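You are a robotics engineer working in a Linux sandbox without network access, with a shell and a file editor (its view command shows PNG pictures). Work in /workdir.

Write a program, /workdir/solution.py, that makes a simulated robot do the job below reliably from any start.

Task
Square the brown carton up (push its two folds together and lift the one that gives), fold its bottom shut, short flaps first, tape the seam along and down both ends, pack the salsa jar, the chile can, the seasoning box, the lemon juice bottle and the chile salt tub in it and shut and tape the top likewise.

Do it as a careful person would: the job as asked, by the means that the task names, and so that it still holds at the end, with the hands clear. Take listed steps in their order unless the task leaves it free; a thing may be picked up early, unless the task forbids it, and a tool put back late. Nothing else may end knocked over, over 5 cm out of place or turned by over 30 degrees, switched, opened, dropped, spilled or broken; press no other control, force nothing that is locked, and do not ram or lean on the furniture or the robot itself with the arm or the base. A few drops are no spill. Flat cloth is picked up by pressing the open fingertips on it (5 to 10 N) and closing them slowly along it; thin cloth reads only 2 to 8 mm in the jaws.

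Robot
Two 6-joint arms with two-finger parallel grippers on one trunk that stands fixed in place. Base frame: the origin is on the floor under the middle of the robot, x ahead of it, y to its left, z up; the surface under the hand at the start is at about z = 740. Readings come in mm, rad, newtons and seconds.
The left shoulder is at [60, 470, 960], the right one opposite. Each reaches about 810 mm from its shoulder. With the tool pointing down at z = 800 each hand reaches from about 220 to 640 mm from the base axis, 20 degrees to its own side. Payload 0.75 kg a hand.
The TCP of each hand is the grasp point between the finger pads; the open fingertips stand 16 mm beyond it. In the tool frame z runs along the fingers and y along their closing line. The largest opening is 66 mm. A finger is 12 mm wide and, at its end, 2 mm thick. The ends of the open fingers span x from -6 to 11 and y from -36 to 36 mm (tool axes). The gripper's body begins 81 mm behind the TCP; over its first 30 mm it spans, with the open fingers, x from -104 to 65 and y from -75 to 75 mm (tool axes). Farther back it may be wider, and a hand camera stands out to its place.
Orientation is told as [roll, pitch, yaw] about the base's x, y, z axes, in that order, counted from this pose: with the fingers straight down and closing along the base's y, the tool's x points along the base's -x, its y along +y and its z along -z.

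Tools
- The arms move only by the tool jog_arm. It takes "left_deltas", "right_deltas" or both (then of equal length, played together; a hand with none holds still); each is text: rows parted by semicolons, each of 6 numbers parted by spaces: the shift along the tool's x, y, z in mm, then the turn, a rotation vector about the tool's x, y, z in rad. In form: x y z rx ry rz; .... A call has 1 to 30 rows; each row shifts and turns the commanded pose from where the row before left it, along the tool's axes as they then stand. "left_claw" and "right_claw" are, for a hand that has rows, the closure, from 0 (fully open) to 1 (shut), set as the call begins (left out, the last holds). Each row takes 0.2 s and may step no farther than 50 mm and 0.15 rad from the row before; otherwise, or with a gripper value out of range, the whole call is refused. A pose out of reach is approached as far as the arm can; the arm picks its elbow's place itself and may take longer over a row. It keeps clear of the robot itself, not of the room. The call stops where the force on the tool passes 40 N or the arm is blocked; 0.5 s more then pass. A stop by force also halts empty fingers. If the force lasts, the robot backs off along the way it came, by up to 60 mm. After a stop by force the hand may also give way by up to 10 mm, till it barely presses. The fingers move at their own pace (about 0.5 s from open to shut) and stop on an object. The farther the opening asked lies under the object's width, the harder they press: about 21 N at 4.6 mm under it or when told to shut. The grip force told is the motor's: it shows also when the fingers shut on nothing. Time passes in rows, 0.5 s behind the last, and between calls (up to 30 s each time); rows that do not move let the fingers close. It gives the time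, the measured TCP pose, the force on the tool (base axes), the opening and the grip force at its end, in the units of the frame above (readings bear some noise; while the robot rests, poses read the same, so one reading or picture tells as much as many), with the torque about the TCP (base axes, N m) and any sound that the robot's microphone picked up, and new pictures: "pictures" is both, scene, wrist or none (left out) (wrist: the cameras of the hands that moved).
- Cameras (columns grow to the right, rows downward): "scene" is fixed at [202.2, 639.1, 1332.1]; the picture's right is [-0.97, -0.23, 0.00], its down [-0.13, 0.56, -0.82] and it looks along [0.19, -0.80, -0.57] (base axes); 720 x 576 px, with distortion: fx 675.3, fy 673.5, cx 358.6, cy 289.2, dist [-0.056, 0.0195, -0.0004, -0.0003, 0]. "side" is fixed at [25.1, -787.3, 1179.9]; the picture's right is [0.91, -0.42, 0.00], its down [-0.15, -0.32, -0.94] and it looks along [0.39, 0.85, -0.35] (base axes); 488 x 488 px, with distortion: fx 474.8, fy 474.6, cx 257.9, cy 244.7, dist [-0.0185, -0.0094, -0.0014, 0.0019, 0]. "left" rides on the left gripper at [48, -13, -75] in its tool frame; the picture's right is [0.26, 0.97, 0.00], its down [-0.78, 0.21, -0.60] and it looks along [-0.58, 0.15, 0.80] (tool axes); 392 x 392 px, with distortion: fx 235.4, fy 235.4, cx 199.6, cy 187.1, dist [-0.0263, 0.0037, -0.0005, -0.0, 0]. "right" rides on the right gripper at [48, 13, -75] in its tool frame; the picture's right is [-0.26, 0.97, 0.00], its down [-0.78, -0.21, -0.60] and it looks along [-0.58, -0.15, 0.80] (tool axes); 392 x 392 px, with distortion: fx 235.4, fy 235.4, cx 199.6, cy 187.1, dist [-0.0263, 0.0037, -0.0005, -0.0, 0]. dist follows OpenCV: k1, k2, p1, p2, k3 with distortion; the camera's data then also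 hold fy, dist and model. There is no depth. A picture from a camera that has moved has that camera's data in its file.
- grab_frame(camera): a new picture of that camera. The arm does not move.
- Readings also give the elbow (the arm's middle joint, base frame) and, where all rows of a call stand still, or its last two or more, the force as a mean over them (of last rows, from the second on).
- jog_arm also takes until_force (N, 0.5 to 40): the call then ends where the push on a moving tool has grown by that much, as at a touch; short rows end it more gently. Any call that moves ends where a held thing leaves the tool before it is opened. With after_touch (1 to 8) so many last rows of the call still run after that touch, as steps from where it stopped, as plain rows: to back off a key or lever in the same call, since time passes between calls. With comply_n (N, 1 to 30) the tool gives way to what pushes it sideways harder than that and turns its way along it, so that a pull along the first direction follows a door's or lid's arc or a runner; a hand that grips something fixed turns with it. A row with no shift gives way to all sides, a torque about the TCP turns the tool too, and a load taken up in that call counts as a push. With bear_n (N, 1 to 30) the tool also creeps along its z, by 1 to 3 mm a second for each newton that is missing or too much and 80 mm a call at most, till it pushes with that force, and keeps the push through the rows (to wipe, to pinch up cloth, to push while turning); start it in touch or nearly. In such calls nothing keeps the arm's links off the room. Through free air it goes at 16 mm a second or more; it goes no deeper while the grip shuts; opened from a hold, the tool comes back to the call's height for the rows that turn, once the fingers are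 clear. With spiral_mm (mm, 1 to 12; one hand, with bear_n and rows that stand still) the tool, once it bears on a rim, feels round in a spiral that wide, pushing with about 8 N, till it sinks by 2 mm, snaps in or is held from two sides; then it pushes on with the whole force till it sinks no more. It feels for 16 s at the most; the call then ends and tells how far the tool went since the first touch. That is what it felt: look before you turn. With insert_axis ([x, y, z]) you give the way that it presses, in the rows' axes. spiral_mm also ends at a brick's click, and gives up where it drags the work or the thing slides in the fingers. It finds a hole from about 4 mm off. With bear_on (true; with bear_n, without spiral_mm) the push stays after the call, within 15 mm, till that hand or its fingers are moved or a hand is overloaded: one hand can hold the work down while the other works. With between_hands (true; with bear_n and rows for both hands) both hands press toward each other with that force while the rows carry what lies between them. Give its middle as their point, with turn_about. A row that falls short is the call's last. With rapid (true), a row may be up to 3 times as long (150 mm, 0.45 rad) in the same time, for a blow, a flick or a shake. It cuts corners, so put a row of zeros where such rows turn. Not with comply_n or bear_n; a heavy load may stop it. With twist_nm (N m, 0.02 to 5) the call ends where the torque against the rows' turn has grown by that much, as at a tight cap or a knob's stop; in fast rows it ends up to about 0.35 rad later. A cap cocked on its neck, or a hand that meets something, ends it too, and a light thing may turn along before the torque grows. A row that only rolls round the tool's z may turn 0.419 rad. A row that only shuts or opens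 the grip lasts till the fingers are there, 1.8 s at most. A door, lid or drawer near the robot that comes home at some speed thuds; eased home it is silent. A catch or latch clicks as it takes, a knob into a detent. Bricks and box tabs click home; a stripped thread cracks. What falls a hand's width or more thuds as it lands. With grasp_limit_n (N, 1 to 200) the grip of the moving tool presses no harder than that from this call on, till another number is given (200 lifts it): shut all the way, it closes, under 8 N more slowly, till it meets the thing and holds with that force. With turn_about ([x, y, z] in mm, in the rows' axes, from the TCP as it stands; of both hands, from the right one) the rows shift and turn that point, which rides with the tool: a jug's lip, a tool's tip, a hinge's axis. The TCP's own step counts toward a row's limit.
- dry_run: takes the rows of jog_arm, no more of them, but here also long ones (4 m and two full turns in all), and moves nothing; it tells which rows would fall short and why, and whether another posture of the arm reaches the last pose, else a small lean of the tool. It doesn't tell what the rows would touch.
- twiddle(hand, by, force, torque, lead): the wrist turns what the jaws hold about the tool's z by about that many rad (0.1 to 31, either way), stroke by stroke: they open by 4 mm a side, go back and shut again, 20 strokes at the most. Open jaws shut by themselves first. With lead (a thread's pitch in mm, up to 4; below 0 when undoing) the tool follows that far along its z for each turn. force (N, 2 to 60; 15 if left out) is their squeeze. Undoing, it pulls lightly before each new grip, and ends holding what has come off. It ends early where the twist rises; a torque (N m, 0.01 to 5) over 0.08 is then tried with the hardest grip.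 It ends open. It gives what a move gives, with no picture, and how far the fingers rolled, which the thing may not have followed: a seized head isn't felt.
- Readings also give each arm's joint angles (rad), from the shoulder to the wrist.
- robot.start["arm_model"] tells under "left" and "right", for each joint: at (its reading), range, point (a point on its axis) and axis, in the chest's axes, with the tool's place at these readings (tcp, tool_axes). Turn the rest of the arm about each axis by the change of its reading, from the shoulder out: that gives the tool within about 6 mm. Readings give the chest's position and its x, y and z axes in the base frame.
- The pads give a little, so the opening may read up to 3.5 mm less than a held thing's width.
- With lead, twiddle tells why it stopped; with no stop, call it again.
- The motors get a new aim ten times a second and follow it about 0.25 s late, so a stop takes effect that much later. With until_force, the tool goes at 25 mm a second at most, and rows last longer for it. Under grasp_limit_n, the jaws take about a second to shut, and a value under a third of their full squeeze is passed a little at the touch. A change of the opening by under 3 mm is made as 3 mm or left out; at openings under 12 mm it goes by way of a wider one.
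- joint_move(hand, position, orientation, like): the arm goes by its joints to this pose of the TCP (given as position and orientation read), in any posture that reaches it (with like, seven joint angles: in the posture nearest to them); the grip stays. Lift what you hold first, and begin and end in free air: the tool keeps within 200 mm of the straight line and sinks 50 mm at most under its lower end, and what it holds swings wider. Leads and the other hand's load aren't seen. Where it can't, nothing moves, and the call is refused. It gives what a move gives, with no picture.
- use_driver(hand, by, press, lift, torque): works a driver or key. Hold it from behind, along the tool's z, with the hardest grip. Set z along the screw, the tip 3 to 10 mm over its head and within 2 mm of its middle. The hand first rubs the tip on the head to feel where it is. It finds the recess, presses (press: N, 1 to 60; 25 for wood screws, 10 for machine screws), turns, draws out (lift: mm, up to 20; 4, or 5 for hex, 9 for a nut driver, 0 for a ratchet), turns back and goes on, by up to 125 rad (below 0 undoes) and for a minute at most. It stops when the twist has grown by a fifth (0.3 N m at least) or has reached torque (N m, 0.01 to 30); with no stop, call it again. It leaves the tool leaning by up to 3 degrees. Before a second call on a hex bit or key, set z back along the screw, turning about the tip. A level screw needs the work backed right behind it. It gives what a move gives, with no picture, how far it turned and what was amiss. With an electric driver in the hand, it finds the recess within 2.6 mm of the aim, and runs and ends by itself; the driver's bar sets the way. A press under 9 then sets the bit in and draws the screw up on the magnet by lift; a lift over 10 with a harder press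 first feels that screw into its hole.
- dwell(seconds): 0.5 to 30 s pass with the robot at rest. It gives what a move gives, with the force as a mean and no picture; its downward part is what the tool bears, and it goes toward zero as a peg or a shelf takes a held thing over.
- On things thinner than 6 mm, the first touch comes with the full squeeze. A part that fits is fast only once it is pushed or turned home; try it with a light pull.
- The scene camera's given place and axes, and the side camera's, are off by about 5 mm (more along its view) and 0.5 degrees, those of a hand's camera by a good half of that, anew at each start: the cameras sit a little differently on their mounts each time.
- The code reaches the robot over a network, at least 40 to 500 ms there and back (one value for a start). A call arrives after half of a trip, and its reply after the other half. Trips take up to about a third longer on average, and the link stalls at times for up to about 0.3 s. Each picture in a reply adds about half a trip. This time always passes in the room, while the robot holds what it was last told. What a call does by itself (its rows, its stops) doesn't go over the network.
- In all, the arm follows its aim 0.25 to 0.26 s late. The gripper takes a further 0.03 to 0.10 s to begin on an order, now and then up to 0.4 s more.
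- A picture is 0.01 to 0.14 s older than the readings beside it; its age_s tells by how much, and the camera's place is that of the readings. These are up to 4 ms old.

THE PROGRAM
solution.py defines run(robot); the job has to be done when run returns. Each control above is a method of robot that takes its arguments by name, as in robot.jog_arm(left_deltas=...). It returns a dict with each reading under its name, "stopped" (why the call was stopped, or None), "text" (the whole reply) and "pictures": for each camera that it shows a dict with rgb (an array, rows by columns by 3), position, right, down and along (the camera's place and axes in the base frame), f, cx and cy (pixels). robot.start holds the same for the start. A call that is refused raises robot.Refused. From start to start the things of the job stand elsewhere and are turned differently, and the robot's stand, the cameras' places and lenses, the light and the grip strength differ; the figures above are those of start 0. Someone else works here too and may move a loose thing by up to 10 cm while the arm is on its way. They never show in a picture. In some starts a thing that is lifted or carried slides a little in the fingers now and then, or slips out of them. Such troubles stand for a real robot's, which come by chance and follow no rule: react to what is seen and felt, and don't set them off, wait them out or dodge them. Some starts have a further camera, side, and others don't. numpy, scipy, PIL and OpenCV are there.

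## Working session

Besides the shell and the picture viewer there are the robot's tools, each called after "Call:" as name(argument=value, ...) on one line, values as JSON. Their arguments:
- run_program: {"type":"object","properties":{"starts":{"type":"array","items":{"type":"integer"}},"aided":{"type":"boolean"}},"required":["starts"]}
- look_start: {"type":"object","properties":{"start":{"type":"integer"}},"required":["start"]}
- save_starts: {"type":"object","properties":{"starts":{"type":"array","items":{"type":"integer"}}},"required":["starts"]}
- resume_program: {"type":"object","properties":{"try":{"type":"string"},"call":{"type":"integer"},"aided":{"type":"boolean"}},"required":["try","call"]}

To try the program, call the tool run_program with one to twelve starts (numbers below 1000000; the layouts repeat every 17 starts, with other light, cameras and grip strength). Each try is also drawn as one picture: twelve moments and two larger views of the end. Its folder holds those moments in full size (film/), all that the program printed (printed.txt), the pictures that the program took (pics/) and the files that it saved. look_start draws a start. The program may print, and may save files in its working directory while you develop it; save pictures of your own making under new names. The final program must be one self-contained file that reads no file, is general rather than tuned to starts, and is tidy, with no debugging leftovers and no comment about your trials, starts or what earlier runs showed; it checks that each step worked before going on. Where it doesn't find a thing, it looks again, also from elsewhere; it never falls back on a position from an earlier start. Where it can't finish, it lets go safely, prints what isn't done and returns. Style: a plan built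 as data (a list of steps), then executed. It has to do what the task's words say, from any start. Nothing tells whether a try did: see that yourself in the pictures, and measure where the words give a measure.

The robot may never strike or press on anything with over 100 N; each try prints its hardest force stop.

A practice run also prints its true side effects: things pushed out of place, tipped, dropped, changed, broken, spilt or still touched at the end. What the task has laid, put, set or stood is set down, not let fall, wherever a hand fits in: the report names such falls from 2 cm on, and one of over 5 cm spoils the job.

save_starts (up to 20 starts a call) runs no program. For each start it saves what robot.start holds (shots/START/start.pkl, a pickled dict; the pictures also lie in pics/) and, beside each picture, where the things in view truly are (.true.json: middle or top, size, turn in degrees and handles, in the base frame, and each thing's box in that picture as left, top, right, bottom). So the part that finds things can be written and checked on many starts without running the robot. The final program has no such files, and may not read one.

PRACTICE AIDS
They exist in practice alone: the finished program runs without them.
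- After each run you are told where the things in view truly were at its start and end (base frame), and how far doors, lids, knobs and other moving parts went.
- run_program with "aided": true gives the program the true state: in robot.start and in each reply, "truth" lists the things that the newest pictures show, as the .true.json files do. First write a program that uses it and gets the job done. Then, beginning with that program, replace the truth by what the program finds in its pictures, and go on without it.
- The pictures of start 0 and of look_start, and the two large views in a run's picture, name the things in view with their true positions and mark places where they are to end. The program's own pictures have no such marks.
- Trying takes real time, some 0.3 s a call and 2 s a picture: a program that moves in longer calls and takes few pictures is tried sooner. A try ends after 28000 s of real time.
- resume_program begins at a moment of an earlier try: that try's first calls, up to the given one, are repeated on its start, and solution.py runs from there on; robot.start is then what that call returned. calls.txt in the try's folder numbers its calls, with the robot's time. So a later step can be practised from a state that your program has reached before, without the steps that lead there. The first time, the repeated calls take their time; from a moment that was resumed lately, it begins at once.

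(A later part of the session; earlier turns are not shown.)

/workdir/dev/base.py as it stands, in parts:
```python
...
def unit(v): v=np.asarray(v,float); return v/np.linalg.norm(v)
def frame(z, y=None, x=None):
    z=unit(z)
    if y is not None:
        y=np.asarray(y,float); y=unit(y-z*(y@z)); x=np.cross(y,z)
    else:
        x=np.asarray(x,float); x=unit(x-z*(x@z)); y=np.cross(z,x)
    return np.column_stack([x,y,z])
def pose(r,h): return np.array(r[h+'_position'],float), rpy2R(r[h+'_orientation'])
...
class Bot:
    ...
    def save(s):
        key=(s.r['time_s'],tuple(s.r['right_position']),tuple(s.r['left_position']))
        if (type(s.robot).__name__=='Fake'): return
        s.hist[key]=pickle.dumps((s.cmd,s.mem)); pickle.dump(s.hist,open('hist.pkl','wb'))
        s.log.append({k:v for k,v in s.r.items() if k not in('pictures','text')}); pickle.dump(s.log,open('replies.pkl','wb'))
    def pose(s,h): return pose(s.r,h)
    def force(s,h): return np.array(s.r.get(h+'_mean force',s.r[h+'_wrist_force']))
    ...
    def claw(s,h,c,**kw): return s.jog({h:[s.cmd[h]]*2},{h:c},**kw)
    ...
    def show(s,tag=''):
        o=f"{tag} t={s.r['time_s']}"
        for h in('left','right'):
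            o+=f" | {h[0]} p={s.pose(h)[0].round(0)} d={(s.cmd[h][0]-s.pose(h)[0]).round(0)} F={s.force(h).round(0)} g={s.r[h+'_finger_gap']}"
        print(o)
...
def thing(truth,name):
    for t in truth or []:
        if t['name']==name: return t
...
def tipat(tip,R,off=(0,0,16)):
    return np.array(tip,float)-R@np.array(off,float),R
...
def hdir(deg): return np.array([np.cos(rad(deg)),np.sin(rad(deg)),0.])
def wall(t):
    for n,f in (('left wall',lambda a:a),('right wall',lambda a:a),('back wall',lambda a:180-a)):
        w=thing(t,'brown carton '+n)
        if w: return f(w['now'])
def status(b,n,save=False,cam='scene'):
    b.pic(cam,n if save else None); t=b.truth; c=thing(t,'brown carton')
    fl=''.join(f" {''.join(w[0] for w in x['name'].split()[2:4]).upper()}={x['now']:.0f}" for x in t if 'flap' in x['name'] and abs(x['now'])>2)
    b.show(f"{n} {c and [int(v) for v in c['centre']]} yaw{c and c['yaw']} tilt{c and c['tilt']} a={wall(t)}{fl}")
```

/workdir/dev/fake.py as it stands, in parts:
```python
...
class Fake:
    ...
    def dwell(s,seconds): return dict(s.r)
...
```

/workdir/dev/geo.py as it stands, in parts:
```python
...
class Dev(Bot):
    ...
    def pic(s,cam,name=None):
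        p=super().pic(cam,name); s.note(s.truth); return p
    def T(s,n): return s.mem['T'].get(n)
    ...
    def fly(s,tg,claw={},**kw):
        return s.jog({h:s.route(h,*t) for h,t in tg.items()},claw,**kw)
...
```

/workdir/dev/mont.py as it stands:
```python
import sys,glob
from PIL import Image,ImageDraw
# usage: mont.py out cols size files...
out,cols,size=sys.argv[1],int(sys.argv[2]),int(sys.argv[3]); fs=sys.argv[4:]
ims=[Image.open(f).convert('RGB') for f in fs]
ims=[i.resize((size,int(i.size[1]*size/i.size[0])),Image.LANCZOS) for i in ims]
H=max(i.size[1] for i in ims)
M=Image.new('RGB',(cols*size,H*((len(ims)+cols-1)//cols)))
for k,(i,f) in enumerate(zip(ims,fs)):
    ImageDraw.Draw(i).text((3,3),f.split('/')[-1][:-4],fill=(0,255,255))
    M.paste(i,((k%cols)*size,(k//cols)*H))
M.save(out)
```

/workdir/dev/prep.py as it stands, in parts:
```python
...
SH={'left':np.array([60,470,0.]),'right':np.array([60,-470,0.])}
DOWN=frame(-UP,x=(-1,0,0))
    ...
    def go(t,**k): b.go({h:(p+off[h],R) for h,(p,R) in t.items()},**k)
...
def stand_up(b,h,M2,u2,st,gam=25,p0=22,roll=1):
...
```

Call:
resume_program(try="048_start7", call=178, aided=true)

```text
start 7: the program crashed; ended at 446 s after 17 calls; force stops 1, the hardest at 40 N; side effects: kit salsa is still touched; kit chiles is still touched; kit mix is still touched; kit juice is still touched; kit salt is still touched; picture: runs/054_start7/film.png
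truly, at the start (base frame, mm): brown carton middle [315.0, 75.0, 742.0], turned -90.0 degrees; salsa jar middle [417.0, 287.0, 778.0], turned 28.0 degrees; brown carton inside top [268.0, 75.0, 813.0], turned -90.0 degrees; chile can middle [499.0, 32.0, 770.0], turned 83.0 degrees; seasoning box middle [526.0, 219.0, 779.0], turned 67.0 degrees; lemon juice bottle middle [474.0, -83.0, 782.0], turned -48.0 degrees; chile salt tub middle [490.0, -160.0, 781.0], turned -90.0 degrees; brown carton back wall middle [315.0, -65.0, 751.0], turned to 178.0 degrees (shut 90.0, open 0.0); brown carton back top flap middle [404.0, -65.0, 751.0], turned to 0.0 degrees (shut 90.0, open 0.0); brown carton back bottom flap middle [226.0, -65.0, 751.0], turned to 0.0 degrees (shut 90.0, open 0.0); red tape gun middle [356.0, -283.0, 769.0], turned 5.0 degrees; brown carton front top flap middle [404.0, 75.0, 742.0], turned to 0.0 degrees (shut 90.0, open 0.0); brown carton left wall middle [315.0, 110.0, 748.0], turned to 2.0 degrees (shut 90.0, open 0.0); brown carton left top flap middle [400.0, 110.0, 748.0], turned to 0.0 degrees (shut 90.0, open 0.0); brown carton front bottom flap middle [226.0, 75.0, 742.0], turned to 0.0 degrees (shut 90.0, open 0.0); brown carton left bottom flap middle [230.0, 110.0, 748.0], turned to 0.0 degrees (shut 90.0, open 0.0)
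truly, at the end (base frame, mm): brown carton middle [301.0, 98.0, 742.0], turned -88.0 degrees; salsa jar middle [61.0, 243.0, 871.0], turned -35.0 degrees; chile can middle [123.0, 105.0, 863.0], turned 48.0 degrees; seasoning box middle [22.0, 145.0, 872.0], turned 85.0 degrees; lemon juice bottle middle [75.0, -116.0, 875.0], turned -1.0 degrees; chile salt tub middle [67.0, -231.0, 874.0], turned -34.0 degrees; brown carton back bottom flap middle [212.0, 91.0, 885.0], turned to 0.7 degrees (shut 90.0, open 0.0); brown carton back wall middle [301.0, 93.0, 885.0], turned to 91.9 degrees (shut 90.0, open 0.0); brown carton left bottom flap middle [213.0, 199.0, 814.0], turned to 1.0 degrees (shut 90.0, open 0.0); brown carton right bottom flap middle [219.0, -14.0, 813.0], turned to -0.4 degrees (shut 90.0, open 0.0); brown carton front bottom flap middle [212.0, 95.0, 742.0], turned to 0.9 degrees (shut 90.0, open 0.0); brown carton left wall middle [298.0, 202.0, 814.0], turned to 88.1 degrees (shut 90.0, open 0.0); brown carton right wall middle [303.0, -12.0, 814.0], turned to 88.1 degrees (shut 90.0, open 0.0); brown carton back top flap middle [390.0, 95.0, 885.0], turned to 0.4 degrees (shut 90.0, open 0.0); brown carton left top flap middle [383.0, 204.0, 814.0], turned to 0.0 degrees (shut 90.0, open 0.0); brown carton right top flap middle [388.0, -9.0, 813.0], turned to 0.1 degrees (shut 90.0, open 0.0)
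truly, parts that move: brown carton back wall turns from 90 (shut) to 0 (open) degrees: 178 at the start, 83.7 to 178 on the way, 91.9 at the end; brown carton back top flap turns from 90 (shut) to 0 (open) degrees: 0 at the start, 0 to 0.4 on the way, 0.4 at the end; brown carton back bottom flap turns from 90 (shut) to 0 (open) degrees: 0 at the start, 0 to 0.7 on the way, 0.7 at the end; brown carton front top flap turns from 90 (shut) to 0 (open) degrees: 0 at the start, 0 to 0 on the way, 0 at the end; brown carton left wall turns from 90 (shut) to 0 (open) degrees: 2 at the start, 2 to 96.3 on the way, 88.1 at the end; brown carton left top flap turns from 90 (shut) to 0 (open) degrees: 0 at the start, 0 to 0 on the way, 0 at the end; brown carton front bottom flap turns from 90 (shut) to 0 (open) degrees: 0 at the start, 0 to 0.9 on the way, 0.9 at the end; brown carton left bottom flap turns from 90 (shut) to 0 (open) degrees: 0 at the start, 0 to 1 on the way, 1 at the end
s [301, 98, 742] yaw-88.0 tilt0 a=88.1 t=414.1 | l p=[295. 390. 936.] d=[-1.  3.  1.] F=[ 1. -1.  0.] g=65.7 | r p=[318. -85. 968.] d=[0. 1. 6.] F=[ 9. 11. -2.] g=65.7
  COLL right {('platform', 'finger'): -3, ('platform', 'rail'): -10}
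  STOP stopped in row 1 (right hand): the force on the tool passed its limit at 40 N (the readings are from after the stop); the commanded pose is now the measured one
Traceback (most recent call last):
  File "solution.py", line 11, in run
    stand_up(b,'right',np.array([300,0,863.]),hdir(-90),st,roll=-1,p0=25)
    ~~~~~~~~^^^^^^^^^^^^^^^^^^^^^^^^^^^^^^^^^^^^^^^^^^^^^^^^^^^^^^^^^^^^^
  File "/workdir/dev/prep.py", line 60, in stand_up
    b.enter(h,path,0); b.to(h,*path[1]); b.to(h,*path[2],step=15); b.settle(h,*path[2],tol=3,n=2); st('at',True)
                                                                   ~~~~~~~~^^^^^^^^^^^^^^^^^^^^^^
  File "/workdir/dev/base.py", line 125, in settle
    pc,Rc=s.cmd[h]; s.to(h,pc+e,rv(w)@Rc)
                    ~~~~^^^^^^^^^^^^^^^^^
  File "/workdir/dev/base.py", line 115, in to
    return s.go({h:(p,R)},{h:claw} if claw is not None else {},**kw)
           ~~~~^^^^^^^^^^^^^^^^^^^^^^^^^^^^^^^^^^^^^^^^^^^^^^^^^^^^^
  File "/workdir/dev/base.py", line 113, in go
    return s.jog({h:s.line(s.cmd[h],tg[h],n=n) for h in tg},claw,**kw)
           ~~~~~^^^^^^^^^^^^^^^^^^^^^^^^^^^^^^^^^^^^^^^^^^^^^^^^^^^^^^
  File "/workdir/dev/geo.py", line 69, in jog
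    return super().jog(paths,claw,**kw)
           ~~~~~~~~~~~^^^^^^^^^^^^^^^^^
  File "/workdir/dev/base.py", line 101, in jog
    if 'until_force' not in kw and not s.mem.get('lax'): raise SystemError('stop')
                                                         ^^^^^^^^^^^^^^^^^^^^^^^^^
SystemError: stop
```

View /workdir/runs/054_start7/film.png

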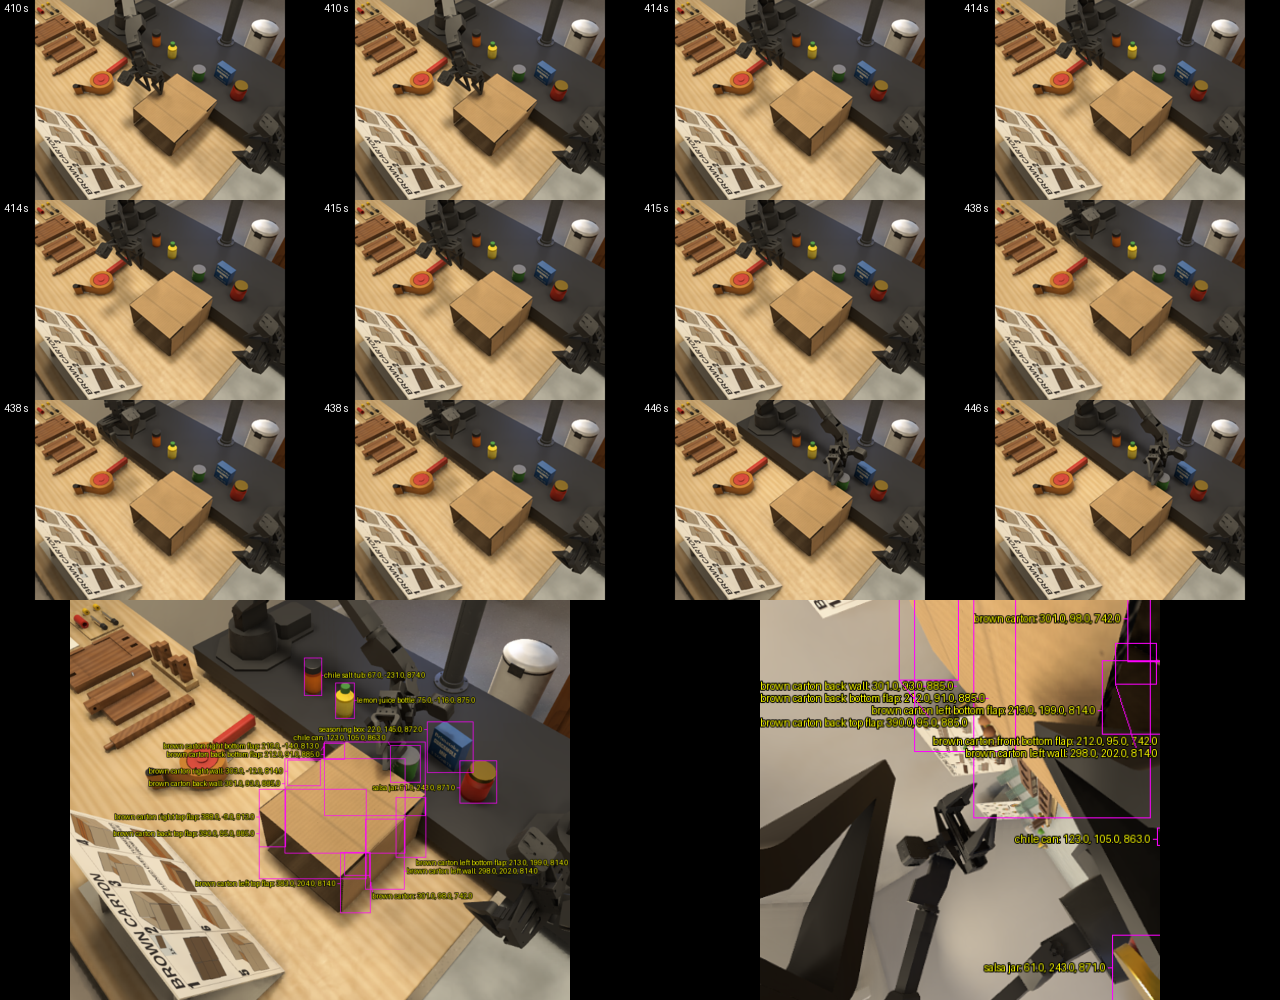

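```bash
cd /workdir; cat > dev/rep.py <<'E'
import sys,glob,pickle,numpy as np
np.set_printoptions(precision=2,suppress=True,linewidth=200)
d=glob.glob(f'/workdir/runs/{sys.argv[1]}_*')[0]; L=pickle.load(open(d+'/replies.pkl','rb')); H=pickle.load(open(d+'/hist.pkl','rb'))
C={k[0]:pickle.loads(v)[0] for k,v in H.items()}
for r in L[int(sys.argv[3]) if len(sys.argv)>3 else 0:]:
    o=f"{r['time_s']}"
    for h in [x for x in('left','right') if x[0] in sys.argv[2]]:
        p=np.array(r[h+'_position']); o+=f" | {p.round(0)} d={(C[r['time_s']][h][0]-p).round(0)} F={np.round(r[h+'_wrist_force'])} g={r[h+'_finger_gap']} q={np.array(r[h+'_joint angles'])[[0,1,3,4,5,6]]}"
    print(o)
E
python3 dev/rep.py 054 r
```

```text
416.3 | [ 319. -149. 1046.] d=[-0.  5.  9.] F=[ 1.  2. -4.] g=65.7 q=[ 0.74 -0.01  1.69  0.35  1.2   0.64]
419.4 | [ 99.  58. 996.] d=[-2.  5. -0.] F=[ -2. -14.  -3.] g=65.7 q=[ 1.5   0.43  1.21 -0.01  1.24  0.  ]
420.7 | [ 99.  59. 924.] d=[-2.  4. -4.] F=[-0.  1.  3.] g=65.7 q=[ 1.5   0.47  1.39 -0.01  1.02  0.  ]
421.7 | [ 99.  60. 916.] d=[-4.  7.  0.] F=[ -2. -14.   0.] g=65.7 q=[ 1.5   0.49  1.37 -0.01  1.02  0.  ]
423.2 | [ 90.  77. 915.] d=[  5. -10. -44.] F=[-1. -5. 33.] g=65.9 q=[1.52 0.5  1.38 0.   0.92 0.  ]
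424.9 | [ 95.  78. 914.] d=[ -0. -12. -43.] F=[ -1. -14.  28.] g=0.0 q=[ 1.51  0.5   1.39 -0.    0.91  0.01]
426.6 | [ 96.  65. 994.] d=[-1.  2. 17.] F=[ 0.  3. -5.] g=0.0 q=[ 1.51  0.49  1.11 -0.    1.32  0.  ]
428.9 | [ -15. -156. 1005.] d=[-0.  3.  6.] F=[-3.  9.  2.] g=0.0 q=[ 1.86 -0.25  2.04 -0.1   1.12  0.39]
432.5 | [ -14. -155.  866.] d=[-2.  2. -2.] F=[-1.  1.  5.] g=0.0 q=[ 1.86 -0.02  2.33 -0.17  0.59  0.48]
434.2 | [ -13. -156.  864.] d=[-3.  2.  1.] F=[-0. -3.  2.] g=65.7 q=[ 1.85 -0.02  2.33 -0.17  0.59  0.47]
435.9 | [ -13. -157.  997.] d=[-2.  4.  8.] F=[ 0.  1. -6.] g=65.7 q=[ 1.86 -0.24  2.06 -0.12  1.1   0.4 ]
438.5 | [ 296. -153. 1038.] d=[4. 3. 2.] F=[-6. -5. -4.] g=65.7 q=[ 0.85 -0.01  1.68  0.16  1.27 -0.68]
441.4 | [142.  44. 958.] d=[-3.  7. -0.] F=[ 3. -9.  2.] g=65.7 q=[ 1.76  0.45  1.72 -1.41  1.1   0.69]
442.6 | [148.  51. 919.] d=[-1.  5. -5.] F=[-1. -2.  6.] g=65.2 q=[ 1.74  0.55  1.72 -1.48  1.08  0.8 ]
444.5 | [172.  90. 919.] d=[ 23.  -7. -28.] F=[ -6. -18.  23.] g=62.7 q=[ 1.67  0.62  1.6  -1.55  1.    0.81]
445.9 | [176.  96. 920.] d=[0. 0. 0.] F=[-1. 10.  1.] g=64.8 q=[ 1.66  0.64  1.57 -1.54  0.99  0.78]
```

```bash
cd /workdir; cat > solution.py <<'E'
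import sys; sys.path.insert(0,'/workdir/dev')
from prep import *
def run(robot):
    b=Dev(robot)
    st=lambda n,s=False: status(b,n,s)
    st('s')
    b.by('right',(0,-60,80))
    h='left'; c=np.array([90,60,0.]); d=unit((c-SH[h])*[1,1,0]); R=frame(d*np.sin(rad(20))-UP*np.cos(rad(20)),x=-d)
    g=np.r_[c[:2],875]; b.fly({h:(g+120*UP,R)},{h:0}); b.to(h,g+45*UP); b.by(h,(0,0,-45),step=15); b.claw(h,1); b.show()
    assert b.r['left_finger_gap']>40
    b.by(h,(0,0,140)); b.by(h,(-140,190,0)); b.by(h,(0,0,-146),step=12); b.claw(h,0); b.by(h,(0,0,140)); b.fly({h:((300,300,1040),DOWN)})
    stand_up(b,'right',np.array([300,0,863.]),hdir(-90),st,roll=-1,p0=25)
    b.claw('right',0.5); st('open',True); b.by('right',(0,-30,90)); st('up',True)
E
```

```text
(no output)
```

Call:
resume_program(try="048_start7", call=178, aided=true)

```text
start 7: the program ran to its end; ended at 467 s after 31 calls; force stops 0; side effects: kit salsa is still touched; kit chiles is still touched; kit mix is still touched; kit juice is still touched; kit salt is still touched; picture: runs/055_start7/film.png
truly, at the start (base frame, mm): brown carton middle [315.0, 75.0, 742.0], turned -90.0 degrees; salsa jar middle [417.0, 287.0, 778.0], turned 28.0 degrees; brown carton inside top [268.0, 75.0, 813.0], turned -90.0 degrees; chile can middle [499.0, 32.0, 770.0], turned 83.0 degrees; seasoning box middle [526.0, 219.0, 779.0], turned 67.0 degrees; lemon juice bottle middle [474.0, -83.0, 782.0], turned -48.0 degrees; chile salt tub middle [490.0, -160.0, 781.0], turned -90.0 degrees; brown carton back wall middle [315.0, -65.0, 751.0], turned to 178.0 degrees (shut 90.0, open 0.0); brown carton back top flap middle [404.0, -65.0, 751.0], turned to 0.0 degrees (shut 90.0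, open 0.0); brown carton back bottom flap middle [226.0, -65.0, 751.0], turned to 0.0 degrees (shut 90.0, open 0.0); red tape gun middle [356.0, -283.0, 769.0], turned 5.0 degrees; brown carton front top flap middle [404.0, 75.0, 742.0], turned to 0.0 degrees (shut 90.0, open 0.0); brown carton left wall middle [315.0, 110.0, 748.0], turned to 2.0 degrees (shut 90.0, open 0.0); brown carton left top flap middle [400.0, 110.0, 748.0], turned to 0.0 degrees (shut 90.0, open 0.0); brown carton front bottom flap middle [226.0, 75.0, 742.0], turned to 0.0 degrees (shut 90.0, open 0.0); brown carton left bottom flap middle [230.0, 110.0, 748.0], turned to 0.0 degrees (shut 90.0, open 0.0)
truly, at the end (base frame, mm): brown carton middle [233.0, -5.0, 864.0], turned -89.0 degrees; salsa jar middle [61.0, 243.0, 871.0], turned -35.0 degrees; brown carton inside top [305.0, -4.0, 911.0], turned -89.0 degrees; chile can middle [-41.0, 253.0, 863.0], turned 44.0 degrees; seasoning box middle [22.0, 145.0, 872.0], turned 85.0 degrees; lemon juice bottle middle [75.0, -116.0, 875.0], turned -1.0 degrees; chile salt tub middle [67.0, -231.0, 874.0], turned -34.0 degrees; brown carton back bottom flap middle [375.0, -25.0, 953.0], turned to 1.4 degrees (shut 90.0, open 0.0); brown carton right bottom flap middle [305.0, -122.0, 949.0], turned to -0.4 degrees (shut 90.0, open 0.0); brown carton front bottom flap middle [234.0, -5.0, 953.0], turned to 0.9 degrees (shut 90.0, open 0.0); brown carton back wall middle [375.0, -25.0, 864.0], turned to 99.0 degrees (shut 90.0, open 0.0); brown carton left bottom flap middle [303.0, 91.0, 949.0], turned to 1.0 degrees (shut 90.0, open 0.0); brown carton right wall middle [306.0, -122.0, 864.0], turned to 81.0 degrees (shut 90.0, open 0.0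); brown carton left wall middle [303.0, 92.0, 864.0], turned to 81.0 degrees (shut 90.0, open 0.0); brown carton back top flap middle [375.0, -25.0, 775.0], turned to 0.6 degrees (shut 90.0, open 0.0); brown carton right top flap middle [305.0, -121.0, 779.0], turned to 0.1 degrees (shut 90.0, open 0.0)
truly, parts that move: brown carton back wall turns from 90 (shut) to 0 (open) degrees: 178 at the start, 83.7 to 178 on the way, 99 at the end; brown carton back top flap turns from 90 (shut) to 0 (open) degrees: 0 at the start, 0 to 0.7 on the way, 0.6 at the end; brown carton back bottom flap turns from 90 (shut) to 0 (open) degrees: 0 at the start, -12.7 to 1.8 on the way, 1.4 at the end; brown carton front top flap turns from 90 (shut) to 0 (open) degrees: 0 at the start, 0 to 0 on the way, 0 at the end; brown carton left wall turns from 90 (shut) to 0 (open) degrees: 2 at the start, 2 to 96.3 on the way, 81 at the end; brown carton left top flap turns from 90 (shut) to 0 (open) degrees: 0 at the start, 0 to 0 on the way, 0 at the end; brown carton front bottom flap turns from 90 (shut) to 0 (open) degrees: 0 at the start, 0 to 0.9 on the way, 0.9 at the end; brown carton left bottom flap turns from 90 (shut) to 0 (open) degrees: 0 at the start, 0 to 1 on the way, 1 at the end
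s [301, 98, 742] yaw-88.0 tilt0 a=88.1 t=414.1 | l p=[295. 390. 936.] d=[-1.  3.  1.] F=[ 1. -1.  0.] g=65.7 | r p=[318. -85. 968.] d=[0. 1. 6.] F=[ 9. 11. -2.] g=65.7
 t=423.9 | l p=[ 94.  58. 875.] d=[-4.  2.  0.] F=[0. 0. 4.] g=51.9 | r p=[ 318. -149. 1049.] d=[0. 5. 6.] F=[ 2.  2. -4.] g=65.7
at [305, 97, 742] yaw-87.0 tilt0 a=88.0 t=446.0 | l p=[ 300.  298. 1042.] d=[ 0.  2. -2.] F=[-5.  2. -2.] g=65.9 | r p=[197.  83. 892.] d=[-4.  6. -0.] F=[  1. -10.   4.] g=65.7
pinched [303, 98, 745] yaw-88.0 tilt3 a=87.7 BB=-13 t=448.5 | l p=[ 300.  298. 1042.] d=[ 0.  2. -2.] F=[-3.  2. -2.] g=65.9 | r p=[196.  84. 893.] d=[-3.  4. -1.] F=[ 1. -7.  3.] g=2.9
p3 [344, 95, 802] yaw-90.0 tilt22 a=84.0 t=452.1 | l p=[ 300.  298. 1042.] d=[ 0.  2. -2.] F=[-2.  2. -0.] g=65.9 | r p=[285.  81. 963.] d=[ 0.  5. 18.] F=[ 0.  3. -7.] g=2.4
p4 [293, 43, 842] yaw-92.0 tilt50 a=81.7 BB=-4 t=455.2 | l p=[ 300.  297. 1043.] d=[-0.  3. -3.] F=[-2. -0. -1.] g=65.9 | r p=[ 326.   37. 1022.] d=[ 0.  2. 15.] F=[ 1.  1. -7.] g=2.4
p5 [235, -4, 919] yaw-90.0 tilt88 a=80.9 BB=-2 t=458.6 | l p=[ 300.  297. 1043.] d=[-0.  3. -3.] F=[-2.  0. -0.] g=65.9 | r p=[ 373.  -11. 1040.] d=[-1.  4. -0.] F=[-10. -12.  -6.] g=2.4
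down [237, -2, 874] yaw-90.0 tilt93 a=81.0 t=462.1 | l p=[ 300.  297. 1043.] d=[-0.  3. -3.] F=[-2.  1. -1.] g=65.9 | r p=[381. -12. 988.] d=[ -9.   6. -17.] F=[ 6.  3. 15.] g=2.4
open [233, -5, 864] yaw-89.0 tilt90 a=81.0 t=464.4 | l p=[ 300.  297. 1043.] d=[-0.  3. -3.] F=[-2.  1. -0.] g=65.9 | r p=[373. -10. 977.] d=[-1.  3. -6.] F=[2. 1. 6.] g=33.5
up [233, -5, 864] yaw-89.0 tilt90 a=81.0 t=466.5 | l p=[ 300.  297. 1043.] d=[-0.  3. -3.] F=[-1.  1.  1.] g=65.9 | r p=[ 372.  -39. 1046.] d=[ 0.  2. 14.] F=[ 1.  2. -5.] g=33.5
```

```bash
cd /workdir; tail -3 runs/055*/calls.txt; cat >> dev/prep.py <<'E'
S={'left':-1,'right':1}
def standing(b):
    g=lambda n:np.array(b.T('brown carton'+n)['centre'])
    M=(g('')+g(' back wall'))/2; M[2]=0; u=hdir(b.T('brown carton')['yaw']); u=u*np.sign(-u[1]); return M,u,np.cross(UP,u)
def brief(b,n,save=False,cam='scene'):
    b.pic(cam,n if save else None); t=b.truth; c=thing(t,'brown carton')
    fl=''.join(f" {''.join(w[0] for w in x['name'].split()[2:4]).upper()}={x['now']:.0f}" for x in sorted(t,key=lambda x:x['name']) if 'flap' in x['name'] and abs(x['now'])>2)
    o=f"{n} {c and [int(v) for v in c['centre']]} y{c and int(c['yaw'])} t{c and c['tilt']} a={wall(t)}{fl} t={b.r['time_s']:.0f}"
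    f=lambda a:','.join(str(int(round(x))) for x in a)
    for h in b.mem.get('watch',S): o+=f" |{h[0]} {f(b.pose(h)[0])} d{f(b.cmd[h][0]-b.pose(h)[0])} F{f(b.force(h))} g{b.r[h+'_finger_gap']:.0f}"
    print(o)
E
cat > solution.py <<'E'
import sys; sys.path.insert(0,'/workdir/dev')
from prep import *
def run(robot):
    b=Dev(robot)
    st=lambda n,s=False: brief(b,n,s)
    st('s'); M,u,v=standing(b)
    def at(i,z,lean,gap=66):
        o={}
        for h,s in S.items():
            R=frame(-s*u*np.sin(rad(lean))-UP*np.cos(rad(lean)),x=-v)
            sy=np.sign(R[:,1]@(-s*u))
            o[h]=tipat(M+s*u*(105-i)+z*UP,R,(0,sy*(gap/2+1),16))
        return o
    b.by('right',(0,0,40))
    b.fly(at(-25,1040,35),{'left':0,'right':0}); b.go(at(-25,972,35),step=15); st('a',True)
    for k,(i,z,l) in enumerate([(5,968,35),(25,962,32),(42,945,28),(48,917,25),(46,897,25),(42,882,25)]):
        b.go(at(i,z,l),step=8); st(f'f{k}',k>2)
    for g in(54,42,30,18):
        b.go(at(42-(66-g)*0.9,882-(66-g)*0.2,25,g),{h:1-g/66 for h in S},step=3); st(f'g{g}',g==18)
    b.go(at(42,882,25),{h:0 for h in S},step=6); b.go(at(46,917,25),step=8); st('r0'); b.go(at(46,1000,25),step=10); st('r1',True)
E
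python3 dev/fake.py 055 466.5
```

```text
207 464.7 s grab_frame
208 466.5 s jog_arm
209 466.9 s grab_frame
s [233, -5, 864] y-89 t90 a=81.0 t=466 |l 300,297,1043 d0,3,-3 F-1,1,1 g66 |r 372,-39,1046 d0,2,14 F1,2,-5 g34
a [233, -5, 864] y-89 t90 a=81.0 t=466 |l 301,152,966 d0,0,0 F-1,1,1 g66 |r 307,-182,966 d0,0,0 F1,2,-5 g66
f0 [233, -5, 864] y-89 t90 a=81.0 t=466 |l 302,122,962 d0,0,0 F-1,1,1 g66 |r 306,-152,962 d0,0,0 F1,2,-5 g66
f1 [233, -5, 864] y-89 t90 a=81.0 t=466 |l 302,102,958 d0,0,0 F-1,1,1 g66 |r 306,-132,958 d0,0,0 F1,2,-5 g66
f2 [233, -5, 864] y-89 t90 a=81.0 t=466 |l 302,86,943 d0,0,0 F-1,1,1 g66 |r 306,-116,943 d0,0,0 F1,2,-5 g66
f3 [233, -5, 864] y-89 t90 a=81.0 t=466 |l 302,80,917 d0,0,0 F-1,1,1 g66 |r 306,-110,917 d0,0,0 F1,2,-5 g66
f4 [233, -5, 864] y-89 t90 a=81.0 t=466 |l 302,82,897 d0,0,0 F-1,1,1 g66 |r 306,-112,897 d0,0,0 F1,2,-5 g66
f5 [233, -5, 864] y-89 t90 a=81.0 t=466 |l 302,86,882 d0,0,0 F-1,1,1 g66 |r 306,-116,882 d0,0,0 F1,2,-5 g66
g54 [233, -5, 864] y-89 t90 a=81.0 t=466 |l 302,91,882 d0,0,0 F-1,1,1 g54 |r 306,-121,882 d0,0,0 F1,2,-5 g54
g42 [233, -5, 864] y-89 t90 a=81.0 t=466 |l 302,96,882 d0,0,0 F-1,1,1 g42 |r 306,-126,882 d0,0,0 F1,2,-5 g42
g30 [233, -5, 864] y-89 t90 a=81.0 t=466 |l 302,102,883 d0,0,0 F-1,1,1 g30 |r 306,-132,883 d0,0,0 F1,2,-5 g30
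g18 [233, -5, 864] y-89 t90 a=81.0 t=466 |l 302,107,883 d0,0,0 F-1,1,1 g18 |r 306,-137,883 d0,0,0 F1,2,-5 g18
r0 [233, -5, 864] y-89 t90 a=81.0 t=466 |l 302,82,917 d0,0,0 F-1,1,1 g66 |r 306,-112,917 d0,0,0 F1,2,-5 g66
r1 [233, -5, 864] y-89 t90 a=81.0 t=466 |l 302,82,1000 d0,0,0 F-1,1,1 g66 |r 306,-112,1000 d0,0,0 F1,2,-5 g66
```

Call:
resume_program(try="055_start7", call=209, aided=true)

```text
start 7: the program ran to its end; ended at 504 s after 30 calls; force stops 0; side effects: kit salsa is still touched; kit chiles is still touched; kit mix is still touched; kit juice is still touched; kit salt is still touched; picture: runs/056_start7/film.png
truly, at the start (base frame, mm): brown carton middle [315.0, 75.0, 742.0], turned -90.0 degrees; salsa jar middle [417.0, 287.0, 778.0], turned 28.0 degrees; brown carton inside top [268.0, 75.0, 813.0], turned -90.0 degrees; chile can middle [499.0, 32.0, 770.0], turned 83.0 degrees; seasoning box middle [526.0, 219.0, 779.0], turned 67.0 degrees; lemon juice bottle middle [474.0, -83.0, 782.0], turned -48.0 degrees; chile salt tub middle [490.0, -160.0, 781.0], turned -90.0 degrees; brown carton back wall middle [315.0, -65.0, 751.0], turned to 178.0 degrees (shut 90.0, open 0.0); brown carton back top flap middle [404.0, -65.0, 751.0], turned to 0.0 degrees (shut 90.0, open 0.0); brown carton back bottom flap middle [226.0, -65.0, 751.0], turned to 0.0 degrees (shut 90.0, open 0.0); red tape gun middle [356.0, -283.0, 769.0], turned 5.0 degrees; brown carton front top flap middle [404.0, 75.0, 742.0], turned to 0.0 degrees (shut 90.0, open 0.0); brown carton left wall middle [315.0, 110.0, 748.0], turned to 2.0 degrees (shut 90.0, open 0.0); brown carton left top flap middle [400.0, 110.0, 748.0], turned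 to 0.0 degrees (shut 90.0, open 0.0); brown carton front bottom flap middle [226.0, 75.0, 742.0], turned to 0.0 degrees (shut 90.0, open 0.0); brown carton left bottom flap middle [230.0, 110.0, 748.0], turned to 0.0 degrees (shut 90.0, open 0.0)
truly, at the end (base frame, mm): brown carton middle [232.0, -20.0, 864.0], turned -86.0 degrees; salsa jar middle [61.0, 243.0, 871.0], turned -35.0 degrees; brown carton inside top [303.0, -15.0, 911.0], turned -86.0 degrees; chile can middle [-41.0, 253.0, 863.0], turned 44.0 degrees; seasoning box middle [22.0, 145.0, 872.0], turned 85.0 degrees; lemon juice bottle middle [75.0, -116.0, 875.0], turned -1.0 degrees; chile salt tub middle [67.0, -231.0, 874.0], turned -34.0 degrees; brown carton right bottom flap middle [308.0, -85.0, 909.0], turned to 96.9 degrees (shut 90.0, open 0.0); brown carton left bottom flap middle [299.0, 57.0, 911.0], turned to 93.4 degrees (shut 90.0, open 0.0); brown carton right wall middle [311.0, -120.0, 864.0], turned to 91.1 degrees (shut 90.0, open 0.0); brown carton back bottom flap middle [376.0, -7.0, 953.0], turned to -1.4 degrees (shut 90.0, open 0.0); brown carton front bottom flap middle [231.0, -20.0, 953.0], turned to -1.4 degrees (shut 90.0, open 0.0); brown carton left wall middle [295.0, 93.0, 864.0], turned to 91.1 degrees (shut 90.0, open 0.0); brown carton back wall middle [375.0, -7.0, 864.0], turned to 88.9 degrees (shut 90.0, open 0.0); brown carton right top flap middle [311.0, -120.0, 779.0], turned to 0.1 degrees (shut 90.0, open 0.0); brown carton left top flap middle [295.0, 93.0, 779.0], turned to 0.0 degrees (shut 90.0, open 0.0)
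truly, parts that move: brown carton back wall turns from 90 (shut) to 0 (open) degrees: 178 at the start, 83.7 to 178 on the way, 88.9 at the end; brown carton back top flap turns from 90 (shut) to 0 (open) degrees: 0 at the start, 0 to 0.4 on the way, 0.4 at the end; brown carton back bottom flap turns from 90 (shut) to 0 (open) degrees: 0 at the start, -12.7 to 0.8 on the way, -1.4 at the end; brown carton front top flap turns from 90 (shut) to 0 (open) degrees: 0 at the start, 0 to 0 on the way, 0 at the end; brown carton left wall turns from 90 (shut) to 0 (open) degrees: 2 at the start, 2 to 96.3 on the way, 91.1 at the end; brown carton left top flap turns from 90 (shut) to 0 (open) degrees: 0 at the start, 0 to 0 on the way, 0 at the end; brown carton front bottom flap turns from 90 (shut) to 0 (open) degrees: 0 at the start, -5.2 to 0.9 on the way, -1.4 at the end; brown carton left bottom flap turns from 90 (shut) to 0 (open) degrees: 0 at the start, 0 to 161.2 on the way, 93.4 at the end
s [232, -1, 864] y-89 t90 a=80.9 t=467 |l 300,298,1043 d0,2,-3 F-1,0,0 g66 |r 371,-39,1047 d1,2,14 F2,2,-6 g34
a [232, -1, 864] y-89 t90 a=80.9 t=474 |l 300,156,969 d1,0,-3 F0,-1,5 g66 |r 307,-180,972 d-1,3,-6 F1,-1,5 g66
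f0 [233, -5, 864] y-89 t90 a=80.9 LB=4 RB=2 t=476 |l 300,129,960 d1,-2,2 F-5,8,1 g66 |r 303,-155,963 d3,8,-1 F-7,-7,0 g66
f1 [237, -4, 864] y-88 t90 a=80.4 LB=20 RB=23 t=479 |l 306,112,956 d-4,-5,1 F-6,11,1 g66 |r 310,-138,959 d-4,10,-2 F-6,-12,2 g66
f2 [238, -5, 864] y-88 t90 a=81.3 BB=-6 FB=-5 LB=45 RB=49 t=481 |l 306,92,947 d-4,-2,-4 F-6,11,4 g66 |r 311,-119,950 d-6,8,-7 F-6,-11,6 g66
f3 [235, -6, 864] y-89 t90 a=86.8 BB=-3 LB=76 RB=79 t=483 |l 306,83,924 d-4,1,-7 F-3,7,4 g66 |r 305,-104,931 d0,-1,-14 F-2,-3,11 g66
f4 [235, -6, 864] y-89 t90 a=87.3 LB=97 RB=111 t=485 |l 306,82,906 d-4,5,-9 F1,-3,7 g66 |r 306,-106,908 d-1,-1,-11 F1,1,8 g66
f5 [235, -6, 864] y-89 t90 a=87.3 LB=114 RB=130 t=487 |l 306,85,890 d-4,5,-8 F0,-2,8 g66 |r 307,-110,893 d-1,-1,-11 F0,2,9 g66
g54 [232, -8, 864] y-88 t90 a=87.8 LB=128 RB=144 t=489 |l 302,89,884 d0,6,-2 F4,-8,2 g55 |r 304,-114,888 d1,-2,-6 F4,8,3 g54
g42 [231, -11, 864] y-87 t90 a=89.5 LB=145 RB=159 t=491 |l 301,95,880 d1,6,3 F8,-12,-1 g42 |r 304,-118,885 d2,-3,-2 F8,10,1 g42
g30 [228, -14, 866] y-87 t90 a=89.8 LB=160 RB=165 t=493 |l 296,98,879 d5,8,3 F9,-15,-4 g31 |r 302,-119,885 d4,-8,-3 F6,14,-1 g31
g18 [219, -15, 865] y-87 t90 a=91.0 LB=161 RB=164 t=496 |l 288,95,880 d13,17,3 F7,-26,-2 g21 |r 293,-114,888 d13,-19,-5 F8,25,-1 g21
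r0 [232, -20, 864] y-86 t90 a=91.1 LB=100 RB=110 t=500 |l 302,87,906 d0,-1,11 F1,-1,-7 g66 |r 303,-112,910 d2,5,8 F-1,1,-6 g66
r1 [232, -20, 864] y-86 t90 a=91.1 LB=93 RB=97 t=503 |l 302,85,989 d0,1,11 F0,-2,-6 g66 |r 304,-111,991 d1,4,9 F1,2,-7 g65
```

```bash
cd /workdir; tail -2 runs/056*/calls.txt; cp solution.py dev/exp_shorts.py
cat > solution.py <<'E'
import sys; sys.path.insert(0,'/workdir/dev')
from prep import *
def run(robot):
    b=Dev(robot)
    st=lambda n,s=False: brief(b,n,s)
    st('s'); M,u,v=standing(b)
    def RR(s,lean=35): return frame(-s*u*np.sin(rad(lean))-UP*np.cos(rad(lean)),x=-v)
    def at(i,z): return {h:tipat(M+s*v*(72-i)+s*4*u+z*UP,RR(s)) for h,s in S.items()}
    b.go({h:(b.cmd[h][0]+60*UP,None) for h in S},{h:1 for h in S})
    b.fly(at(-35,1040)); b.go(at(-30,968),step=15); st('a',True)
    for k,(i,z) in enumerate([(0,966),(20,962),(36,948),(45,930),(47,908)]):
        b.go(at(i,z),step=8); st(f'f{k}',k>2)
    robot.dwell(seconds=5)
    b.go(at(45,950),step=8); b.go(at(30,1010),step=10); st('r',True)
    b.by('right',(0,-150,40))
    RH=frame(u*np.sin(rad(35))-UP*np.cos(rad(35)),x=-u)
    M,u,v=standing(b)
    b.fly({'left':tipat(M-75*u+1000*UP,RH)},{'left':0}); b.to('left',*tipat(M-75*u+950*UP,RH),step=10); st('h0',True)
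    b.to('left',*tipat(M-75*u+905*UP,RH),step=6); st('h1',True)
E
python3 dev/fake.py 056 503.2 | cut -c1-60
```

```text
238 503.2 s jog_arm
239 503.5 s grab_frame
s [232, -20, 864] y-86 t90 a=91.1 LB=100 RB=110 t=503 |l 302
a [232, -20, 864] y-86 t90 a=91.1 LB=100 RB=110 t=503 |l 201
f0 [232, -20, 864] y-86 t90 a=91.1 LB=100 RB=110 t=503 |l 23
f1 [232, -20, 864] y-86 t90 a=91.1 LB=100 RB=110 t=503 |l 25
f2 [232, -20, 864] y-86 t90 a=91.1 LB=100 RB=110 t=503 |l 26
f3 [232, -20, 864] y-86 t90 a=91.1 LB=100 RB=110 t=503 |l 27
f4 [232, -20, 864] y-86 t90 a=91.1 LB=100 RB=110 t=503 |l 27
r [232, -20, 864] y-86 t90 a=91.1 LB=100 RB=110 t=503 |l 261
h0 [232, -20, 864] y-86 t90 a=91.1 LB=100 RB=110 t=503 |l 29
h1 [232, -20, 864] y-86 t90 a=91.1 LB=100 RB=110 t=503 |l 29
```

Call:
resume_program(try="056_start7", call=239, aided=true)

```text
start 7: the program ran to its end; ended at 543 s after 25 calls; force stops 0; side effects: kit salsa is still touched; kit chiles is still touched; kit mix is still touched; kit juice is still touched; kit salt is still touched; kit carton back bottom is still touched; picture: runs/057_start7/film.png
truly, at the start (base frame, mm): brown carton middle [315.0, 75.0, 742.0], turned -90.0 degrees; salsa jar middle [417.0, 287.0, 778.0], turned 28.0 degrees; brown carton inside top [268.0, 75.0, 813.0], turned -90.0 degrees; chile can middle [499.0, 32.0, 770.0], turned 83.0 degrees; seasoning box middle [526.0, 219.0, 779.0], turned 67.0 degrees; lemon juice bottle middle [474.0, -83.0, 782.0], turned -48.0 degrees; chile salt tub middle [490.0, -160.0, 781.0], turned -90.0 degrees; brown carton back wall middle [315.0, -65.0, 751.0], turned to 178.0 degrees (shut 90.0, open 0.0); brown carton back top flap middle [404.0, -65.0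, 751.0], turned to 0.0 degrees (shut 90.0, open 0.0); brown carton back bottom flap middle [226.0, -65.0, 751.0], turned to 0.0 degrees (shut 90.0, open 0.0); red tape gun middle [356.0, -283.0, 769.0], turned 5.0 degrees; brown carton front top flap middle [404.0, 75.0, 742.0], turned to 0.0 degrees (shut 90.0, open 0.0); brown carton left wall middle [315.0, 110.0, 748.0], turned to 2.0 degrees (shut 90.0, open 0.0); brown carton left top flap middle [400.0, 110.0, 748.0], turned to 0.0 degrees (shut 90.0, open 0.0); brown carton front bottom flap middle [226.0, 75.0, 742.0], turned to 0.0 degrees (shut 90.0, open 0.0); brown carton left bottom flap middle [230.0, 110.0, 748.0], turned to 0.0 degrees (shut 90.0, open 0.0)
truly, at the end (base frame, mm): brown carton middle [177.0, -7.0, 864.0], turned -91.0 degrees; salsa jar middle [60.0, 243.0, 871.0], turned -35.0 degrees; brown carton inside top [249.0, -8.0, 911.0], turned -91.0 degrees; chile can middle [-41.0, 253.0, 863.0], turned 44.0 degrees; seasoning box middle [22.0, 145.0, 872.0], turned 85.0 degrees; lemon juice bottle middle [75.0, -116.0, 875.0], turned -1.0 degrees; chile salt tub middle [67.0, -230.0, 874.0], turned -34.0 degrees; brown carton left bottom flap middle [248.0, 61.0, 911.0], turned to 93.1 degrees (shut 90.0, open 0.0); brown carton left wall middle [250.0, 97.0, 864.0], turned to 88.0 degrees (shut 90.0, open 0.0); brown carton back bottom flap middle [333.0, -13.0, 951.0], turned to -19.9 degrees (shut 90.0, open 0.0); brown carton front bottom flap middle [210.0, -7.0, 931.0], turned to 67.9 degrees (shut 90.0, open 0.0); brown carton back wall middle [320.0, -13.0, 864.0], turned to 92.0 degrees (shut 90.0, open 0.0); brown carton right bottom flap middle [249.0, -81.0, 909.0],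 turned to 96.5 degrees (shut 90.0, open 0.0); brown carton left top flap middle [250.0, 97.0, 779.0], turned to 0.0 degrees (shut 90.0, open 0.0); brown carton back top flap middle [321.0, -13.0, 775.0], turned to -1.3 degrees (shut 90.0, open 0.0); brown carton right wall middle [248.0, -117.0, 864.0], turned to 88.0 degrees (shut 90.0, open 0.0)
truly, parts that move: brown carton back wall turns from 90 (shut) to 0 (open) degrees: 178 at the start, 87.4 to 178 on the way, 92 at the end; brown carton back top flap turns from 90 (shut) to 0 (open) degrees: 0 at the start, -1.3 to 0.5 on the way, -1.3 at the end; brown carton back bottom flap turns from 90 (shut) to 0 (open) degrees: 0 at the start, -19.9 to 9.8 on the way, -19.9 at the end; brown carton front top flap turns from 90 (shut) to 0 (open) degrees: 0 at the start, -0.3 to 5.7 on the way, -0.3 at the end; brown carton left wall turns from 90 (shut) to 0 (open) degrees: 2 at the start, 2 to 92.6 on the way, 88 at the end; brown carton left top flap turns from 90 (shut) to 0 (open) degrees: 0 at the start, 0 to 0 on the way, 0 at the end; brown carton front bottom flap turns from 90 (shut) to 0 (open) degrees: 0 at the start, -5.2 to 67.9 on the way, 67.9 at the end; brown carton left bottom flap turns from 90 (shut) to 0 (open) degrees: 0 at the start, 0 to 161.2 on the way, 93.1 at the end
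s [232, -20, 864] y-86 t90 a=91.1 LB=93 RB=97 t=504 |l 302,85,989 d-1,1,11 F2,-2,-6 g66 |r 304,-111,992 d1,4,9 F2,2,-7 g65
a [232, -20, 864] y-86 t90 a=91.1 LB=93 RB=97 t=509 |l 200,-9,986 d1,1,-4 F1,-1,4 g0 |r 408,-24,986 d-2,5,-5 F3,4,3 g0
f0 [231, -20, 864] y-90 t90 a=92.6 BB=8 FB=7 LB=93 RB=97 t=512 |l 222,-7,980 d9,1,-1 F-7,11,0 g0 |r 387,-30,973 d-10,8,6 F14,10,2 g0
f1 [225, -19, 864] y-98 t90 a=92.6 BB=8 FB=17 LB=93 RB=97 t=514 |l 233,-8,978 d18,4,-2 F-10,10,2 g0 |r 378,-38,969 d-21,15,6 F17,9,0 g0
f2 [221, -19, 864] y-98 t90 a=92.6 BB=10 FB=35 FT=4 LB=93 RB=97 t=516 |l 234,-12,964 d32,10,-3 F-13,8,4 g0 |r 374,-45,959 d-34,21,2 F19,7,2 g0
f3 [174, -8, 864] y-90 t87 a=87.6 BB=4 FB=33 LB=93 RB=97 t=518 |l 268,-8,951 d7,6,-8 F0,0,5 g0 |r 351,-36,945 d-19,12,-1 F12,8,2 g0
f4 [175, -8, 864] y-90 t89 a=87.2 BB=7 FB=33 LB=93 RB=97 t=520 |l 276,-6,927 d2,4,-6 F0,-2,5 g0 |r 342,-31,932 d-12,6,-10 F5,2,7 g0
r [187, -1, 864] y-95 t90 a=87.3 FB=33 LB=93 RB=97 t=531 |l 262,-3,1008 d-2,0,15 F2,-1,-6 g0 |r 343,-26,1010 d3,2,13 F1,2,-5 g0
h0 [179, -3, 864] y-92 t90 a=87.2 FB=39 LB=93 RB=96 t=539 |l 270,74,970 d-6,0,-7 F2,1,7 g66 |r 348,-178,1061 d-1,4,2 F7,4,2 g0
h1 [177, -7, 864] y-91 t90 a=88.0 BB=-20 FB=68 LB=93 RB=96 t=542 |l 285,72,943 d-21,2,-25 F2,7,23 g64 |r 347,-178,1061 d-1,5,2 F7,4,0 g0
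```

```bash
cd /workdir; ls runs/057*/pics | head -30; cd runs/057*; python3 ../../dev/mont.py /tmp/m.png 2 720 a.png pics/*_scene.png 2>/dev/null; python3 - <<'E'
from PIL import Image
import glob
f=sorted(glob.glob('pics/*scene.png')); print(f)
ims=[Image.open(x).crop((230,100,590,420)).resize((540,480)) for x in f[1:7]]
M=Image.new('RGB',(1620,960))
for i,m in enumerate(ims): M.paste(m,(540*(i%3),480*(i//3)))
M.save('/tmp/m.png')
E
```

```text
290_scene.json
290_scene.png
291_scene.json
291_scene.png
295_scene.json
295_scene.png
297_scene.json
297_scene.png
299_scene.json
299_scene.png
301_scene.json
301_scene.png
303_scene.json
303_scene.png
305_scene.json
305_scene.png
309_scene.json
309_scene.png
313_scene.json
313_scene.png
315_scene.json
315_scene.png
['pics/290_scene.png', 'pics/291_scene.png', 'pics/295_scene.png', 'pics/297_scene.png', 'pics/299_scene.png', 'pics/301_scene.png', 'pics/303_scene.png', 'pics/305_scene.png', 'pics/309_scene.png', 'pics/313_scene.png', 'pics/315_scene.png']
```

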